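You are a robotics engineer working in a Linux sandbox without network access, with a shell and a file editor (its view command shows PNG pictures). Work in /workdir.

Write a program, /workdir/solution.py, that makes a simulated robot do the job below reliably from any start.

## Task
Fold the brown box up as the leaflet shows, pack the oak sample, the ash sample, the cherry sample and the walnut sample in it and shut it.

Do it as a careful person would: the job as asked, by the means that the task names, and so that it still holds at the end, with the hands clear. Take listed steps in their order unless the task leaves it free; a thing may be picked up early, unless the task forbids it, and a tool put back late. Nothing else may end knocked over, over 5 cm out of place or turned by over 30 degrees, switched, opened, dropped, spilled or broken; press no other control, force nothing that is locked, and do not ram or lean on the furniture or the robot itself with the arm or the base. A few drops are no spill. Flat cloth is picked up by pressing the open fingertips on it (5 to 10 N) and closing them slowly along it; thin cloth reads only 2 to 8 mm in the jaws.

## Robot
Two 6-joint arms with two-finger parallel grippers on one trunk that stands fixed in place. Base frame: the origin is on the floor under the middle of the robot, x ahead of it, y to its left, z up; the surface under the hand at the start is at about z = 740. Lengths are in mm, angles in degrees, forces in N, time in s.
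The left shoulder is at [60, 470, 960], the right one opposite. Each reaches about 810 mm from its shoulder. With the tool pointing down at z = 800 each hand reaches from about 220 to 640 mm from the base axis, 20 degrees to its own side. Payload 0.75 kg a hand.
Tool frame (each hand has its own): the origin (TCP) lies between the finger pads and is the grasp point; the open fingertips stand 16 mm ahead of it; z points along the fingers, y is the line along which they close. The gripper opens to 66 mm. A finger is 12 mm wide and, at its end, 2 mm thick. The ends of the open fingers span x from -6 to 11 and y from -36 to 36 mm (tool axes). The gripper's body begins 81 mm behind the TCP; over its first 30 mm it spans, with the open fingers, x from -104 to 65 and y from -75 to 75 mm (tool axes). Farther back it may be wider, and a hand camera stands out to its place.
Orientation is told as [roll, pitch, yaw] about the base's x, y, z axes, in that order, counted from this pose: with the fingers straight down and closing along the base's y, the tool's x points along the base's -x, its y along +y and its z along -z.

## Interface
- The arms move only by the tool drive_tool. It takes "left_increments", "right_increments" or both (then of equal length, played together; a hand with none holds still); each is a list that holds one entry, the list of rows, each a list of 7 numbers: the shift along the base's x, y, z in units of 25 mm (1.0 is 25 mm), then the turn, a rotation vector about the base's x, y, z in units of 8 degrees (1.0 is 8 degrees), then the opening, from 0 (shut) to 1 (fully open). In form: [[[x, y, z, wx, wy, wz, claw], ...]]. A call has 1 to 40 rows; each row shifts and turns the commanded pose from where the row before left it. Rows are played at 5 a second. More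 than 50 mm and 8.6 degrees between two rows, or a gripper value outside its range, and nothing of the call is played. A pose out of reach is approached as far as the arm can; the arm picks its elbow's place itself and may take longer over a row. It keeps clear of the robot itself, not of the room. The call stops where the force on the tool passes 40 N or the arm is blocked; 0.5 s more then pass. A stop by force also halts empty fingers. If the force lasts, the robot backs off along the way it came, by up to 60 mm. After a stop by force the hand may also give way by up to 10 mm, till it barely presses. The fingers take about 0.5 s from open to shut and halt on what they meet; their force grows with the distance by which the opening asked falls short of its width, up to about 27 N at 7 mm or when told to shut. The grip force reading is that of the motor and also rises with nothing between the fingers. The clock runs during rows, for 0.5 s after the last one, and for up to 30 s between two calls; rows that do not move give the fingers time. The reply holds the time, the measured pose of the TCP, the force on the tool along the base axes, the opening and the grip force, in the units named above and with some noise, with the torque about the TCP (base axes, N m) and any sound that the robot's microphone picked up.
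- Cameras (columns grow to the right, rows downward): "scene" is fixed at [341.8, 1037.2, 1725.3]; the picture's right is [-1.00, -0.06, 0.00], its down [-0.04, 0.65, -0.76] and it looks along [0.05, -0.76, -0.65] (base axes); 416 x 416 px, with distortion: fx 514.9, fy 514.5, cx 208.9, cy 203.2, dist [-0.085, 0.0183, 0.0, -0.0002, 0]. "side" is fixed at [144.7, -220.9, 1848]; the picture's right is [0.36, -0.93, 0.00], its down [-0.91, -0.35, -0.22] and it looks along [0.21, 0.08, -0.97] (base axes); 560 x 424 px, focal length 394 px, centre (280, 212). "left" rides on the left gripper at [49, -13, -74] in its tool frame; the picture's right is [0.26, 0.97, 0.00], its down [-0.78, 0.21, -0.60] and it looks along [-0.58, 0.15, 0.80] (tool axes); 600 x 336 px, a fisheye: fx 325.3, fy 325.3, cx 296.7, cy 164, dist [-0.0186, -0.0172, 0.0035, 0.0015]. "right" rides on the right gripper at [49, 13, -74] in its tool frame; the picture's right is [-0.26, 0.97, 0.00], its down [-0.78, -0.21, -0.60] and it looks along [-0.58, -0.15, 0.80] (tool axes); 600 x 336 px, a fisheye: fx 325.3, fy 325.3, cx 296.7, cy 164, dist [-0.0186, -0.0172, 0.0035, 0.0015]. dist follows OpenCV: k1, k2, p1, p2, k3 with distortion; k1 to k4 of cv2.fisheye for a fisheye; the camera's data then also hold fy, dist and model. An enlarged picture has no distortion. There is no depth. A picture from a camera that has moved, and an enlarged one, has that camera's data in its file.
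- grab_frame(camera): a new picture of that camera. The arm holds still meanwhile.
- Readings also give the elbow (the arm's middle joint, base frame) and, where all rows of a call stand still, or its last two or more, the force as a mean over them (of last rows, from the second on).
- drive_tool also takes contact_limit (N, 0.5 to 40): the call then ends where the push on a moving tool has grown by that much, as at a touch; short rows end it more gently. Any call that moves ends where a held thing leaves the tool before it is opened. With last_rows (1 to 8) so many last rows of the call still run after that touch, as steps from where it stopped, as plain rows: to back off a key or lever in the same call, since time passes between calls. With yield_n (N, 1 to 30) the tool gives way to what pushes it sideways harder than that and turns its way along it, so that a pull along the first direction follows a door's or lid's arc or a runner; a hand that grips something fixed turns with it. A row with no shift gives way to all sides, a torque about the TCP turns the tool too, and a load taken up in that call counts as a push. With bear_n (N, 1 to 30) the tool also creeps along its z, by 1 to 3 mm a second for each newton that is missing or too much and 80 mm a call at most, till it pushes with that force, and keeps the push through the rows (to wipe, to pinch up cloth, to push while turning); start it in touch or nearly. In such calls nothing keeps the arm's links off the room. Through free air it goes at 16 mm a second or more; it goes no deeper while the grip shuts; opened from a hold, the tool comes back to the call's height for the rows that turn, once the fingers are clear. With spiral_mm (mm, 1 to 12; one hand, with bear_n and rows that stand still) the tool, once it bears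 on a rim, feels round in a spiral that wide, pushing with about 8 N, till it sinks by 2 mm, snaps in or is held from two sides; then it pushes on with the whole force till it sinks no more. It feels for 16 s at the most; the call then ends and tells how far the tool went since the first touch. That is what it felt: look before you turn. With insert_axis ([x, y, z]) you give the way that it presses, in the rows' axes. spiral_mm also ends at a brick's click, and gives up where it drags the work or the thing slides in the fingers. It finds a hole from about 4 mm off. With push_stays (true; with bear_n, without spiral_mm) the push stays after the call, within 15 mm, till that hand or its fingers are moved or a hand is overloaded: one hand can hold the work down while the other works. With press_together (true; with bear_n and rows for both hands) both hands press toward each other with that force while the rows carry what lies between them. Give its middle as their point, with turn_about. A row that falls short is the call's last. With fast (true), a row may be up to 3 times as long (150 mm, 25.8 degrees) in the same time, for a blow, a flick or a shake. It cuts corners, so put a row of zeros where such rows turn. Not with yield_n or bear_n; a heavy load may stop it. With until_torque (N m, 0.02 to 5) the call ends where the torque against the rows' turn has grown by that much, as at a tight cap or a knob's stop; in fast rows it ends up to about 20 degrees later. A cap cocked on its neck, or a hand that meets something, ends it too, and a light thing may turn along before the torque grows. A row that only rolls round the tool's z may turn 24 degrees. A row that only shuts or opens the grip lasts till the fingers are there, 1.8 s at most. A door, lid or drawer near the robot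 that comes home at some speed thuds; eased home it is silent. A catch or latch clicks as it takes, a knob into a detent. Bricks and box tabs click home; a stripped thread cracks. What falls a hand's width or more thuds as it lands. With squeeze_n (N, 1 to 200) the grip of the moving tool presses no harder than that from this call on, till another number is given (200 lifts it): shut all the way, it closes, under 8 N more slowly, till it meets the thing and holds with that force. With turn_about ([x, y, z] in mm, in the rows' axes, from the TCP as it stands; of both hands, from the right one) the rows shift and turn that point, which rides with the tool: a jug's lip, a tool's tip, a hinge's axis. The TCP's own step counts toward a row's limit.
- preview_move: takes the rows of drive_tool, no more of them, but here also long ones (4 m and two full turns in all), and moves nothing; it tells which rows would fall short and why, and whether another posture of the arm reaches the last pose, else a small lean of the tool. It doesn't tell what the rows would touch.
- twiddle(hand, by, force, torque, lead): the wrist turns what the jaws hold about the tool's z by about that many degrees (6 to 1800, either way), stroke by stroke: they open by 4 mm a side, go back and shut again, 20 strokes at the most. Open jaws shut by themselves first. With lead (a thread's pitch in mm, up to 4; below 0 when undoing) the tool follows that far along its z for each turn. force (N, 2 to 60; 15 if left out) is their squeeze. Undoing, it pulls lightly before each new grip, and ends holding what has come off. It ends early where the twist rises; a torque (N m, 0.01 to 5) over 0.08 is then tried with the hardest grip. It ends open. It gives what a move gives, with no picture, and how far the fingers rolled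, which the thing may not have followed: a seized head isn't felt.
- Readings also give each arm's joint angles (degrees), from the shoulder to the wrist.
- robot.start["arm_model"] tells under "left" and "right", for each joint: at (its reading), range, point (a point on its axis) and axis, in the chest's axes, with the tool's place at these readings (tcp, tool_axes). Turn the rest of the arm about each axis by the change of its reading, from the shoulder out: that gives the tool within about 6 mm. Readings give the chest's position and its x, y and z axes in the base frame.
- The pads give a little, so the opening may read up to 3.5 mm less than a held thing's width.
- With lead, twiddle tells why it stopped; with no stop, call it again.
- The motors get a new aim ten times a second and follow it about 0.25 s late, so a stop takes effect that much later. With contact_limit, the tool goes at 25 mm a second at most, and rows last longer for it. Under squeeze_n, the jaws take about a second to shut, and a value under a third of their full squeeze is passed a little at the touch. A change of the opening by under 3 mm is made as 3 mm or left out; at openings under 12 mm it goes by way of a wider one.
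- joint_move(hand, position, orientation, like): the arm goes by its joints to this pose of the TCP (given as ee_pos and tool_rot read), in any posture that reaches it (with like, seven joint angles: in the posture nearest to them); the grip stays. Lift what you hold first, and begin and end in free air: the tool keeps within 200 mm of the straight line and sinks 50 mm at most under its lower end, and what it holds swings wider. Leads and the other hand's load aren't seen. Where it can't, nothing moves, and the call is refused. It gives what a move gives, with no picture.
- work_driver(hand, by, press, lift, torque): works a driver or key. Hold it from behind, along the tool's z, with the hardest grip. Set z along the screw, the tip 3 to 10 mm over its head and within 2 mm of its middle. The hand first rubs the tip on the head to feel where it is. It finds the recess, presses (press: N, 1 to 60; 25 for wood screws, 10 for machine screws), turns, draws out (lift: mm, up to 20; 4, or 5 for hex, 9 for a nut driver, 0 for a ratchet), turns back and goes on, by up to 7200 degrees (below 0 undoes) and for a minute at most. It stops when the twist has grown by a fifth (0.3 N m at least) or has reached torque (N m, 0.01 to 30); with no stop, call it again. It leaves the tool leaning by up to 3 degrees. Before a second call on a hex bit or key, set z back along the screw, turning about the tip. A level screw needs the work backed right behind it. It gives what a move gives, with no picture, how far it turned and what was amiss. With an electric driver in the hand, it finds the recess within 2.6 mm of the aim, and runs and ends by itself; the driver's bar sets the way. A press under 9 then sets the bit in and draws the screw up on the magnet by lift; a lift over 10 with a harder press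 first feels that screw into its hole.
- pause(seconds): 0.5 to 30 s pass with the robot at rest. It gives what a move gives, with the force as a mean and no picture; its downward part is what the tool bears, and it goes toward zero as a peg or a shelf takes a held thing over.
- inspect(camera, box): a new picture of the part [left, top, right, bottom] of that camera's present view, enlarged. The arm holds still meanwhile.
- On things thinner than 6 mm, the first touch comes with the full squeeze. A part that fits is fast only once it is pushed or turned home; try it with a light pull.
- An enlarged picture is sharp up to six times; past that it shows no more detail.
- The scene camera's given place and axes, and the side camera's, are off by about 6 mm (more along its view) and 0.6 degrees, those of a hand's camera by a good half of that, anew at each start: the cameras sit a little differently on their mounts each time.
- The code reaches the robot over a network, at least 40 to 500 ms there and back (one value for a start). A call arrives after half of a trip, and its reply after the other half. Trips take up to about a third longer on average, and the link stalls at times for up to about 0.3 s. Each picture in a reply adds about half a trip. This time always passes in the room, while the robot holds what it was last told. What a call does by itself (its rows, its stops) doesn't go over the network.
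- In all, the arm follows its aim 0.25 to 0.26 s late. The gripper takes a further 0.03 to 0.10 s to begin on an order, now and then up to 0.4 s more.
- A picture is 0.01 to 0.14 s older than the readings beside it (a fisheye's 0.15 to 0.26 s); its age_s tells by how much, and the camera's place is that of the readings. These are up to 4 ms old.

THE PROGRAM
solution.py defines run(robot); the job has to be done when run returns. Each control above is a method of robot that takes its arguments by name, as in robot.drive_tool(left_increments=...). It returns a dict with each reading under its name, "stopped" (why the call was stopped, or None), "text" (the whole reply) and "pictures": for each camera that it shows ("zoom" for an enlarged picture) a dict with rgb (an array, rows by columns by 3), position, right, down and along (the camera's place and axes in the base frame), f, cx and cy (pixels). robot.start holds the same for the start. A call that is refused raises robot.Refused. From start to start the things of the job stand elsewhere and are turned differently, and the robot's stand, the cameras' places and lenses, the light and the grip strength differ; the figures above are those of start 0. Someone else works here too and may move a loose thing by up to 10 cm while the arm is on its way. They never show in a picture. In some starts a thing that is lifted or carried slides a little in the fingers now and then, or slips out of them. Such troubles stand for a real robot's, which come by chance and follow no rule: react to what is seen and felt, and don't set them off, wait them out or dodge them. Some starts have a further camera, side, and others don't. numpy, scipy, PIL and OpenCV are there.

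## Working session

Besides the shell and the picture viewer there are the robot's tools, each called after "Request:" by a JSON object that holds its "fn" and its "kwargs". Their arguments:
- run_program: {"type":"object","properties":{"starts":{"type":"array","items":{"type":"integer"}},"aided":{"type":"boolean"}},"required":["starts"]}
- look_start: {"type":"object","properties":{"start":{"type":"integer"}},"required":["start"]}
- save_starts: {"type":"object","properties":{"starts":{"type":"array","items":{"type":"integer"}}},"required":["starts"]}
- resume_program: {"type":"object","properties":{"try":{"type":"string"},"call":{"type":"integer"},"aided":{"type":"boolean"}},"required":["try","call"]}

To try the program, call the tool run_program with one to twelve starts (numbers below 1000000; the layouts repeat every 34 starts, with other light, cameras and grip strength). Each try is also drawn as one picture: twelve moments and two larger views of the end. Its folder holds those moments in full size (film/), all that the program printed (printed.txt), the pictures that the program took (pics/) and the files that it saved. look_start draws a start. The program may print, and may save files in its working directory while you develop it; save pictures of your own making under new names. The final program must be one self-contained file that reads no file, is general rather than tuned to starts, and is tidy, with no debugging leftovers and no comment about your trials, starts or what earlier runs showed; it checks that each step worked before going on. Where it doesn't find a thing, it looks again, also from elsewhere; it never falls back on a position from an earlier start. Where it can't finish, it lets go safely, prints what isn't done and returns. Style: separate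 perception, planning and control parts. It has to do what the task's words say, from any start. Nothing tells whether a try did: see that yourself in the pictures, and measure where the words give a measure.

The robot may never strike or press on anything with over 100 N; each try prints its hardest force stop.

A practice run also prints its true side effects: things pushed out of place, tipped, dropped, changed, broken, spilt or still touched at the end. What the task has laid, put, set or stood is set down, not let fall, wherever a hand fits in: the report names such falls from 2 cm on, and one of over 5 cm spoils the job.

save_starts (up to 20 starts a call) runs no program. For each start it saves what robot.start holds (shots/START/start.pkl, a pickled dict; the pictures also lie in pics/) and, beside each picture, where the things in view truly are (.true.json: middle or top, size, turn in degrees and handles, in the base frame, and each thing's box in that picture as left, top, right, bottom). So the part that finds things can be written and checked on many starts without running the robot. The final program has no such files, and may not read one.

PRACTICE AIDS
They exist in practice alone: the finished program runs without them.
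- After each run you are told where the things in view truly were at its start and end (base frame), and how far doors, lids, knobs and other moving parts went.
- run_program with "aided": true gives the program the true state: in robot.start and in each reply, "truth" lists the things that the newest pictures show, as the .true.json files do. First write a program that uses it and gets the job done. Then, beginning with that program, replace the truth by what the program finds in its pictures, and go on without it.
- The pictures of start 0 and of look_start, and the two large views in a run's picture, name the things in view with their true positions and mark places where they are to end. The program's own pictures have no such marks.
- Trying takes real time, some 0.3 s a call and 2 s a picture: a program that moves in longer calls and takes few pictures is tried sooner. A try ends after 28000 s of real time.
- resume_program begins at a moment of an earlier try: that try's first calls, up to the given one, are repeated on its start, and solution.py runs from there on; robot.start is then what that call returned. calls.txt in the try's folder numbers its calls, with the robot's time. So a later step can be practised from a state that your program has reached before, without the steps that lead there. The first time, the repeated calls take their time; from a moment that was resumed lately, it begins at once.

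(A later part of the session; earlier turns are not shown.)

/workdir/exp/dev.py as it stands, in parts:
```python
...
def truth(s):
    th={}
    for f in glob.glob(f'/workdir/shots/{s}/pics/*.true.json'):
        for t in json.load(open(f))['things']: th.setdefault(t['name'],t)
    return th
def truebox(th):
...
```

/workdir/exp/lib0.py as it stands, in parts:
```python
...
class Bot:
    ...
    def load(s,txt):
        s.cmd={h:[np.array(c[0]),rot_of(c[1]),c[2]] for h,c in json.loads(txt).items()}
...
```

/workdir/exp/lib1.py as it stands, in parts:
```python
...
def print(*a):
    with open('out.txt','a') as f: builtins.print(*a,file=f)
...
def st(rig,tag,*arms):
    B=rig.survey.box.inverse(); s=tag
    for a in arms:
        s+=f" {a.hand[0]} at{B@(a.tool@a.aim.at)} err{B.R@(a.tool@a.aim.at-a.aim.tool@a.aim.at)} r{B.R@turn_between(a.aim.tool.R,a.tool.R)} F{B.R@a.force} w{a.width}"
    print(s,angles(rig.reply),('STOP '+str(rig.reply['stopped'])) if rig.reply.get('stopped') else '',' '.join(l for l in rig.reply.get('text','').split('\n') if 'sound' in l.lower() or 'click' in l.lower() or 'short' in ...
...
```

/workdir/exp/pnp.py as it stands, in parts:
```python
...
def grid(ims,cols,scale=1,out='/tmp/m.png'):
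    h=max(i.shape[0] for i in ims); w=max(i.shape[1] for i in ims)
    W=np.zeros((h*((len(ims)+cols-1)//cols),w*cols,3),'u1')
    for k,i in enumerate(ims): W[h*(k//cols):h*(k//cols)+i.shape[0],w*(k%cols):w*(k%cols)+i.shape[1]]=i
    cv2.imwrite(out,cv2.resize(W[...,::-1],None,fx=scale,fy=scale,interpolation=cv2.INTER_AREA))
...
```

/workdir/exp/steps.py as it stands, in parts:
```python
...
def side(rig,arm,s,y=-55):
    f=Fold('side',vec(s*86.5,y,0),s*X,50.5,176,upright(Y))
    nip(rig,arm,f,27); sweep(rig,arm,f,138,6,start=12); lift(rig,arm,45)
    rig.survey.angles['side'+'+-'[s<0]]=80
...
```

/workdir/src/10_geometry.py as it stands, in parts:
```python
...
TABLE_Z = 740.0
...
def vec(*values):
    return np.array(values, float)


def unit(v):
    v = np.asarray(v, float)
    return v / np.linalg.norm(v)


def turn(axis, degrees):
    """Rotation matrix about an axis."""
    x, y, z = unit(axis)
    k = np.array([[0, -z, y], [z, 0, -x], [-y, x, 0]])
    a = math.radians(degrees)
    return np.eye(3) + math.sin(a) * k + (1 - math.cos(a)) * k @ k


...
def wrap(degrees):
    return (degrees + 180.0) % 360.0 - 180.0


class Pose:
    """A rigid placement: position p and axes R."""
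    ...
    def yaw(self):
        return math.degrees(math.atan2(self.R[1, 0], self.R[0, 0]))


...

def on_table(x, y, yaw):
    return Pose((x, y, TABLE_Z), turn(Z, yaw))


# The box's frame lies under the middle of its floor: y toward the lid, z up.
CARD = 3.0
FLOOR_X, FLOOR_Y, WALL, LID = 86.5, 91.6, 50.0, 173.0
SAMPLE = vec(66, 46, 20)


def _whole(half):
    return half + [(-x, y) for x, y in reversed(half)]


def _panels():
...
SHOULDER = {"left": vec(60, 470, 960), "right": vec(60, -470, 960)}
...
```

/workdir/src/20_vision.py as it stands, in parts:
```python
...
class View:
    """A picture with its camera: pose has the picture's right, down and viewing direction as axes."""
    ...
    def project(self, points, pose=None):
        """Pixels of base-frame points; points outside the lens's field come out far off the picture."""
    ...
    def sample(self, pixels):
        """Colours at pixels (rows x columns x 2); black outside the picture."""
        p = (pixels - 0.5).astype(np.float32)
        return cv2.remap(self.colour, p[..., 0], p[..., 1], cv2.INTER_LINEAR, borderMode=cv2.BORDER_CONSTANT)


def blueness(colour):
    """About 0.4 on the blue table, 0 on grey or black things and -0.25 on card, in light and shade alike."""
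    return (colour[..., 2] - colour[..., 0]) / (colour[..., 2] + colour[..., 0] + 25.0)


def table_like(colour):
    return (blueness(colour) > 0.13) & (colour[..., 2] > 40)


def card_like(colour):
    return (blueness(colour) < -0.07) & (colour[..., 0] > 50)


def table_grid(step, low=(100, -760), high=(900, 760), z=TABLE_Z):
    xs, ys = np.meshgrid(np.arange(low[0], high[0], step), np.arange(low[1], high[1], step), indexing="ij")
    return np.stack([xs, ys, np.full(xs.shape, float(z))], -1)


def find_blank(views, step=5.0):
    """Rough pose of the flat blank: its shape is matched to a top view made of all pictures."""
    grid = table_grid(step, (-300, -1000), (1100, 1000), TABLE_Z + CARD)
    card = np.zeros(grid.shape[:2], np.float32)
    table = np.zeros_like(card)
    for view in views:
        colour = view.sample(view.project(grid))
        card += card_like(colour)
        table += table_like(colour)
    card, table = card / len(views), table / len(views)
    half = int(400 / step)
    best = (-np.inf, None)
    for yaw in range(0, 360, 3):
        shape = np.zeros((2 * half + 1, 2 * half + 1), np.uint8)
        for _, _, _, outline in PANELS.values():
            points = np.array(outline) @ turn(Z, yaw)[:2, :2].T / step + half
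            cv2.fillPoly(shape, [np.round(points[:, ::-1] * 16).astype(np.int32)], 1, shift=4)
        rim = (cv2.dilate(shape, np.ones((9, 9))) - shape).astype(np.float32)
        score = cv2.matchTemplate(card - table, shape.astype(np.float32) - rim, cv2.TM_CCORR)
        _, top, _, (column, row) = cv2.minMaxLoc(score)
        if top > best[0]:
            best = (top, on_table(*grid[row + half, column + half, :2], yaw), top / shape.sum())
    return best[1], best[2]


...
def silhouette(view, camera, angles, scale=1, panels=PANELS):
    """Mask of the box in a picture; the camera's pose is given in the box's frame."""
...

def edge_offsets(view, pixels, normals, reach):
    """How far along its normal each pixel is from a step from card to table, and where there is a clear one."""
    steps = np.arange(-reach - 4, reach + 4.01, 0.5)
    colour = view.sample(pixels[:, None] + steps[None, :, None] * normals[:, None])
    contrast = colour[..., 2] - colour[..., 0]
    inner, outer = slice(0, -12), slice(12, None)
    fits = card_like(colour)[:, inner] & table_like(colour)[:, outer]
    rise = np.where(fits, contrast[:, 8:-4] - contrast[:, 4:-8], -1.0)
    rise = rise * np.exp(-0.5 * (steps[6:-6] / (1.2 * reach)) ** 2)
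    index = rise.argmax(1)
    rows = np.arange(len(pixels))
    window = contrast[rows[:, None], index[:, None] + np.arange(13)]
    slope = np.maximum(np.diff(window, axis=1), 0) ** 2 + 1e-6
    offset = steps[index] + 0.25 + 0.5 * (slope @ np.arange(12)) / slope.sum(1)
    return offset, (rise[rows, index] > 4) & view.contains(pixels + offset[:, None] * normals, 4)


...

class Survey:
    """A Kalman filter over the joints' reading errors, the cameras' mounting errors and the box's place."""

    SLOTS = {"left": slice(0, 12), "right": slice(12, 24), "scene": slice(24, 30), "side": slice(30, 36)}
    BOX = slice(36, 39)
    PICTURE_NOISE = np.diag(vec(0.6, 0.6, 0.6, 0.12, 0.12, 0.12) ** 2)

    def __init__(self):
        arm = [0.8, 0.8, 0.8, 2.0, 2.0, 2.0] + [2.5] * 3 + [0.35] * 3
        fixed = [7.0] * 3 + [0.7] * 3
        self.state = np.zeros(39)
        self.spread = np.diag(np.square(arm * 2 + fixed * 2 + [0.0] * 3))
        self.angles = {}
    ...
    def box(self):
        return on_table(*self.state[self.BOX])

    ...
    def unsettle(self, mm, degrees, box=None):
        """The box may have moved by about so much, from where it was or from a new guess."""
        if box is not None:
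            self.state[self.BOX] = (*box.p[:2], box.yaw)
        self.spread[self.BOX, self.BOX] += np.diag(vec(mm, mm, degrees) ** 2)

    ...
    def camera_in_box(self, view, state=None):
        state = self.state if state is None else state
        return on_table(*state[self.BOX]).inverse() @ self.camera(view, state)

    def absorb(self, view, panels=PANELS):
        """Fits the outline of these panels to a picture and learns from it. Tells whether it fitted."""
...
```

View /tmp/m.png

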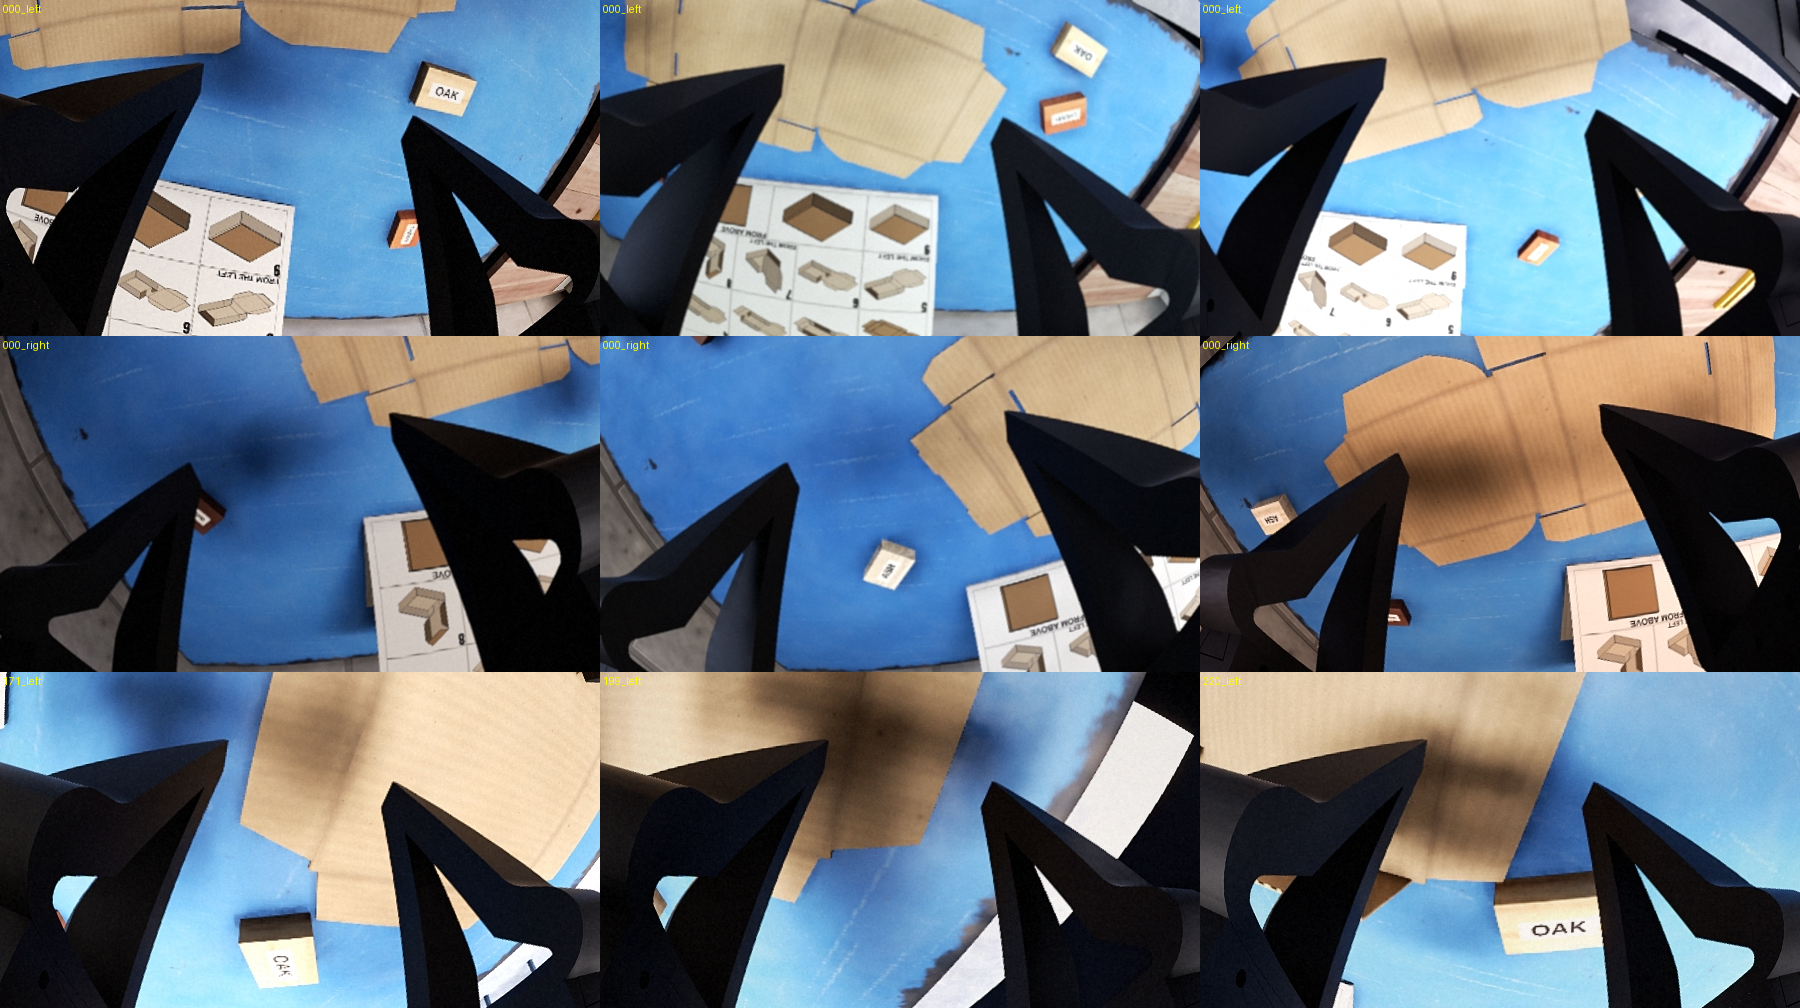

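```bash
cd /workdir && python3 - <<'EOF'
import re
p='src/10_geometry.py'; s=open(p).read()
s=s.replace('''        return math.degrees(math.atan2(self.R[1, 0], self.R[0, 0]))
''','''        return math.degrees(math.atan2(-self.R[0, 1], self.R[1, 1]))
''')
s=s.replace('''def on_table(x, y, yaw):
    return Pose((x, y, TABLE_Z), turn(Z, yaw))


# The box's frame lies under the middle of its floor: y toward the lid, z up.
''','''def on_table(x, y, yaw):
    return Pose((x, y, TABLE_Z), turn(Z, yaw))


def box_frame(x, y, yaw):
    """Under the middle of the box's floor: y toward the lid, z up, x away from the robot.

    With the lid on the right the frame is a mirrored one, so that one plan serves both ways round.
    """
    R = turn(Z, yaw)
    return Pose((x, y, TABLE_Z), R * vec(math.copysign(1, R[0, 0]), 1, 1))


''')
s=s.replace('''SAMPLE = vec(66, 46, 20)
''','''SAMPLE = vec(66, 46, 20)
SAMPLE_CORNERS = SAMPLE * np.array([(x, y, z) for z in (0, 1) for x, y in ((.5, .5), (-.5, .5), (-.5, -.5), (.5, -.5))])
''')
open(p,'w').write(s)
p='src/20_vision.py'; s=open(p).read()
s=s.replace('''    return (blueness(colour) > 0.13) & (colour[..., 2] > 40)''','''    return (blueness(colour) > np.interp(colour[..., 2], (180, 250), (0.13, 0.06))) & (colour[..., 2] > 40)''')
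s=s.replace('''def table_grid(''','''def wood_like(colour):
    """True for card, too, and for the white labels."""
    return ~table_like(colour) & (colour[..., 0] > np.where(blueness(colour) < -0.1, 28, 110))


def table_grid(''')
s=s.replace('''on_table(*grid[row + half, column + half, :2], yaw)''','''box_frame(*grid[row + half, column + half, :2], yaw)''')
s=s.replace('''def edge_offsets(view, pixels, normals, reach):
    """How far along its normal each pixel is from a step from card to table, and where there is a clear one."""''','''def edge_offsets(view, pixels, normals, reach, inside=card_like):
    """How far along its normal each pixel is from a step from a thing to the table, and where there is a clear one."""''')
s=s.replace("fits = card_like(colour)[:, inner]","fits = inside(colour)[:, inner]")
s=s.replace("return on_table(*self.state[self.BOX])","return box_frame(*self.state[self.BOX])").replace("return on_table(*state[self.BOX])","return box_frame(*state[self.BOX])")
s=s.replace('''))



class Survey''','''))


class Survey''')
open(p,'w').write(s)
EOF
cat > src/30_samples.py <<'EOF'


class Chart:
    """A top view of the table made of several pictures: where it is bare, and where wood lies on it."""

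    STEP, CORNER = 4.0, vec(100, -760)
    GROUND = table_grid(STEP, CORNER)

    def __init__(self, views, survey):
        self.bare = np.zeros(self.GROUND.shape[:2], bool)
        wood, table = np.zeros((2, *self.bare.shape), np.float32)
        self.colour = np.zeros(self.GROUND.shape, np.float32)
        for view in views:
            camera = survey.camera(view)
            self.bare |= table_like(view.sample(view.project(self.GROUND, camera)))
            points = self.GROUND + 0.7 * SAMPLE[2] * Z
            pixels = view.project(points, camera)
            colour = view.sample(pixels)
            box = silhouette(view, survey.camera_in_box(view), survey.angles)
            hidden = cv2.remap(cv2.dilate(box, np.ones((5, 5))), *np.float32(pixels.transpose(2, 0, 1)), cv2.INTER_NEAREST)
            steep = camera.p[2] - points[..., 2] > 0.4 * np.linalg.norm(camera.p - points, axis=2)
            woody = wood_like(colour) & steep & (hidden == 0)
            wood += woody
            table += table_like(colour) & steep
            self.colour += colour * woody[..., None]
        self.colour /= np.maximum(wood, 1)[..., None]
        self.woody = (wood - table) / (wood + table + 0.1)

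    def cells(self, points):
        """Row and column of base-frame points."""
        cells = np.round((np.asarray(points)[..., :2] - self.CORNER) / self.STEP).astype(int)
        return tuple(np.moveaxis(np.clip(cells, 0, np.array(self.bare.shape) - 1), -1, 0))

    def covered(self, outlines):
        """Mask of the cells under these convex outlines."""
        mask = np.zeros(self.bare.shape, np.uint8)
        for outline in outlines:
            cv2.fillConvexPoly(mask, cv2.convexHull(np.column_stack(self.cells(outline)[::-1]).astype(np.int32)), 1)
        return mask > 0

    def room(self, mask):
        """How far each cell is from the nearest one of a mask."""
        return cv2.distanceTransform((~mask).astype(np.uint8), cv2.DIST_L2, 5) * self.STEP

    def blocks(self, least=0.62):
        """Rough poses of sample-sized pieces of wood with table round them, the clearest first."""
        offsets = np.stack(np.mgrid[-16:17, -16:17], -1) * self.STEP
        yaws, scores = range(0, 180, 10), []
        for yaw in yaws:
            beyond = (np.abs(offsets @ turn(Z, yaw)[:2, :2]) - SAMPLE[:2] / 2).max(-1)
            inside, around = beyond < -1, (beyond > 7) & (beyond < 19)
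            scores.append(cv2.filter2D(self.woody, -1, (inside / inside.sum() - around / around.sum()) / 2))
        best, which = np.max(scores, 0), np.argmax(scores, 0)
        found = []
        while best.max() > least:
            cell = np.unravel_index(best.argmax(), best.shape)
            found.append(on_table(*self.GROUND[cell][:2], yaws[which[cell]]))
            best[np.linalg.norm(self.GROUND - self.GROUND[cell], axis=2) < SAMPLE[1]] = 0
        return found

    def named(self, poses):
        """Tells four samples apart: cherry and walnut are the red ones, walnut darker; oak is yellower than ash."""
        def tint(pose):
            return np.median(self.colour[self.cells(pose @ (SAMPLE_CORNERS * 0.7))], axis=0) + 1

        poses = sorted(poses, key=lambda pose: tint(pose)[0] / tint(pose)[1])
        oak, ash = sorted(poses[:2], key=lambda pose: tint(pose)[2] / tint(pose)[1])
        walnut, cherry = sorted(poses[2:], key=lambda pose: tint(pose)[0])
        return {"oak": oak, "ash": ash, "cherry": cherry, "walnut": walnut}


def fit_sample(view, camera, guess):
    """The pose of a sample from its outline against the table, or None if that does not fit."""
    x = vec(*guess.p[:2], guess.yaw)
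    shares = np.linspace(0.1, 0.9, 14)[:, None, None]
    for reach in (14, 8, 5, 3):
        corners = view.project(on_table(*x) @ SAMPLE_CORNERS, camera)
        starts = cv2.convexHull(np.float32(corners), returnPoints=False)[:, 0]
        ends = np.roll(starts, -1)
        points = (SAMPLE_CORNERS[starts] * (1 - shares) + SAMPLE_CORNERS[ends] * shares).reshape(-1, 3)
        normals = np.tile([unit(side[::-1] * (1, -1)) for side in corners[ends] - corners[starts]], (len(shares), 1))
        pixels = view.project(on_table(*x) @ points, camera)
        offset, clear = edge_offsets(view, pixels, normals, reach, lambda colour: ~table_like(colour))
        if clear.mean() < 0.45:
            return None

        def gaps(x):
            return (((view.project(on_table(*x) @ points, camera) - pixels) * normals).sum(1) - offset)[clear]

        x = least_squares(gaps, x, loss="cauchy", f_scale=reach / 3, max_nfev=20).x
    return on_table(*x) if np.median(np.abs(gaps(x))) < 2 else None
EOF
cat > /tmp/t1.py <<'EOF'
exec(open('/workdir/exp/dev.py').read())
import time
for s in list(range(36)):
    th=truth(s); st=pickle.load(open(f'/workdir/shots/{s}/start.pkl','rb')); S=Survey()
    J={h:np.delete(np.array(st[h+'_joint angles']),2) for h in SHOULDER}
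    views=[View(p,n,J.get(n)) for n,p in st['pictures'].items()]
    t0=time.process_time()
    box,q=find_blank(views); S.unsettle(25,5,box); ok=[]
    for v in sorted(views,key=lambda v:v.joints is not None): ok.append(v.name[:2]+str(int(S.absorb(v))))
    tb=truebox(th); t1=time.process_time()
    c=Chart(views,S); B=c.blocks(); t2=time.process_time()
    out=[]
    for b in B:
        n,t=min(((n,t) for n,t in th.items() if n.endswith('sample') and 'goal' not in n),key=lambda nt:np.linalg.norm(nt[1]['centre'][:2]-b.p[:2]))
        out.append(f"{n[:3]}{np.linalg.norm(t['centre'][:2]-b.p[:2]):.0f}/{wrap(2*(t['yaw']-b.yaw))/2:.0f}")
    names=''
    if len(B)>=4: names=[np.linalg.norm(th[n+' sample']['centre'][:2]-p.p[:2])<40 for n,p in c.named(B[:4]).items()]
    print(s,f'{q:.2f}',*ok,(S.box.p-tb.p)[:2],round(wrap(S.box.yaw-tb.yaw),1),out,all(names),f'{t1-t0:.1f} {t2-t1:.1f}')
EOF
timeout 500 python3 /tmp/t1.py
```

```text
0 0.63 sc1 si1 ri1 le1 [1.9 7.4] -0.1 ['oak6/2', 'ash10/0', 'wal7/9', 'che9/1'] True 1.0 0.3
1 0.74 sc1 si1 ri1 le1 [3.2 0.8] 0.2 ['wal4/0', 'oak2/-3', 'che2/3', 'ash4/7'] True 1.0 0.3
2 0.80 sc1 si1 ri1 le1 [-5.7 -3. ] -0.5 ['che6/-1', 'wal10/7', 'ash8/-4', 'oak5/4'] True 0.9 0.3
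3 0.79 sc1 si1 ri1 le1 [ 4.2 -1.1] 0.1 ['oak3/1', 'che2/-1', 'ash5/-5', 'wal4/3'] True 0.8 0.2
4 0.71 sc1 si1 ri1 le1 [2.  3.9] 0.0 ['ash4/-2', 'che1/2', 'wal4/-5', 'oak1/1'] True 0.9 0.2
5 0.72 sc1 si1 ri1 le1 [ 4.6 -2. ] 0.4 ['che1/-3', 'wal7/-7', 'oak3/2', 'ash5/-4'] False 0.9 0.2
6 0.79 sc1 si1 ri1 le1 [-0.1  3.5] -0.0 ['che2/2', 'ash3/6', 'oak2/5', 'wal5/3'] True 0.9 0.2
7 0.82 sc1 si1 ri1 le1 [ 1.5 -3. ] -0.0 ['che4/-3', 'wal4/1', 'ash5/1', 'oak4/1'] True 0.8 0.2
8 0.80 sc1 si1 ri1 le1 [ 1.  -4.2] 0.3 ['che4/-2', 'ash6/-11', 'wal5/-4', 'oak5/-2'] True 0.6 0.2
9 0.95 sc1 si1 ri1 le1 [ 1.5 -4.6] -0.2 ['ash8/4', 'wal6/2', 'oak5/12', 'che8/3'] True 0.7 0.2
10 0.68 sc1 si1 ri1 le1 [ 1.9 -6.1] 0.3 ['ash9/1', 'oak4/0', 'che5/-2', 'wal7/1'] False 0.9 0.2
11 0.77 sc1 si1 ri1 le1 [9.5 1.6] 0.1 ['wal9/2', 'oak10/-4', 'ash9/-8', 'che8/-2'] True 0.9 0.2
12 0.84 sc1 si1 ri1 le1 [2.8 0.6] 0.1 ['che4/1', 'wal5/-2', 'ash6/-3', 'oak3/5'] True 0.9 0.2
13 0.75 sc1 si1 ri1 le1 [1.6 6.7] -0.1 ['oak7/6', 'che8/-6', 'wal7/5', 'ash10/0'] True 0.9 0.2
14 0.69 sc1 si1 ri1 le1 [ 0.9 -2.2] 0.0 ['oak4/6', 'che4/3', 'wal3/-4', 'ash5/-7'] True 0.9 0.2
15 0.67 sc1 si1 ri1 le1 [4.  1.4] -0.2 ['ash4/2', 'oak4/2', 'che6/6', 'wal1/-10'] True 0.9 0.2
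16 0.70 sc1 si1 ri1 le1 [ 0.4 -1.8] 0.5 ['oak2/4', 'wal5/3', 'ash4/-6', 'che5/-1'] True 0.9 0.2
17 0.66 sc1 si1 ri1 le1 [ 1.7 -5.2] 0.2 ['oak5/-1', 'wal3/1', 'che7/1', 'ash4/5'] True 0.9 0.2
18 0.82 sc1 si1 ri1 le1 [-5.   2.1] 0.1 ['che6/-1', 'oak6/-3', 'wal5/-8', 'ash4/-1'] True 0.9 0.3
19 0.62 sc1 si1 ri1 le1 [ 2.1 -2.3] 0.3 ['che1/0', 'oak6/-2', 'ash6/-2', 'wal6/-7'] True 0.9 0.2
20 0.80 sc1 si1 ri1 le1 [ 0.2 -2. ] 0.3 ['wal5/1', 'ash2/1', 'che2/-3', 'oak5/0'] True 0.8 0.2
21 0.64 sc1 si1 ri1 le1 [-1.  -4.2] 0.3 ['oak5/1', 'wal5/-1', 'che2/-3', 'ash7/4'] True 0.7 0.2
22 0.67 sc1 si1 ri1 le1 [-3.   2.4] 0.1 ['oak9/5', 'che5/-4', 'wal1/-3', 'ash7/1'] True 0.6 0.2
23 0.75 sc1 si1 ri1 le1 [-1.4 -3.2] -0.3 ['oak5/-6', 'ash7/0', 'che6/-4', 'wal6/-5'] True 0.8 0.2
24 0.48 sc1 si1 ri1 le1 [1.8 1.7] 0.2 ['oak1/-6', 'che5/1', 'wal6/1', 'ash3/-2'] True 0.7 0.3
25 0.82 sc1 si1 ri1 le1 [ 0.3 -1. ] -0.0 ['oak5/0', 'che1/-3', 'wal3/-5', 'ash4/-10'] True 0.8 0.3
26 0.62 sc1 si1 ri1 le1 [1.  2.1] -0.2 ['oak5/-3', 'ash1/4', 'che4/6', 'wal2/1'] True 0.8 0.2
27 0.81 sc1 si1 ri1 le1 [-1.4  0.7] -0.4 ['che1/1', 'ash4/3', 'oak2/3', 'wal2/-3'] True 0.8 0.2
28 0.74 sc1 si1 ri1 le1 [0.5 3.3] -0.2 ['ash2/0', 'oak2/-3', 'che5/2', 'wal4/4'] True 0.8 0.2
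29 0.56 sc1 si1 ri1 le1 [-0.8 -2.4] 0.3 ['ash5/-4', 'oak7/4', 'che4/2', 'wal2/-5'] True 0.8 0.2
30 0.71 sc1 si1 ri1 le1 [-2.2 -6.7] 0.5 ['ash8/-6', 'wal5/-1', 'oak10/-3', 'che9/2'] True 0.8 0.2
31 0.81 sc1 si1 ri1 le1 [4.4 1.4] 0.3 ['wal6/-3', 'oak1/0', 'che2/0', 'ash5/-7'] True 0.9 0.2
32 0.77 sc1 si1 ri1 le1 [ 4.9 -2.4] -0.0 ['oak6/-8', 'che4/-3', 'ash4/-1', 'wal5/-2'] True 0.8 0.2
33 0.71 sc1 si1 ri1 le1 [-5.3  2.4] 0.0 ['che6/2', 'ash4/0', 'oak4/2', 'wal5/-2'] True 0.6 0.2
34 0.74 sc1 si1 ri1 le1 [0.6 4.2] -0.4 ['oak5/2', 'che4/1', 'ash6/0', 'wal5/-1'] True 0.8 0.2
35 0.73 sc1 si1 ri1 le1 [2.6 1.3] -0.2 ['wal4/0', 'che2/3', 'oak2/-3', 'ash0/-3'] True 0.8 0.2
```

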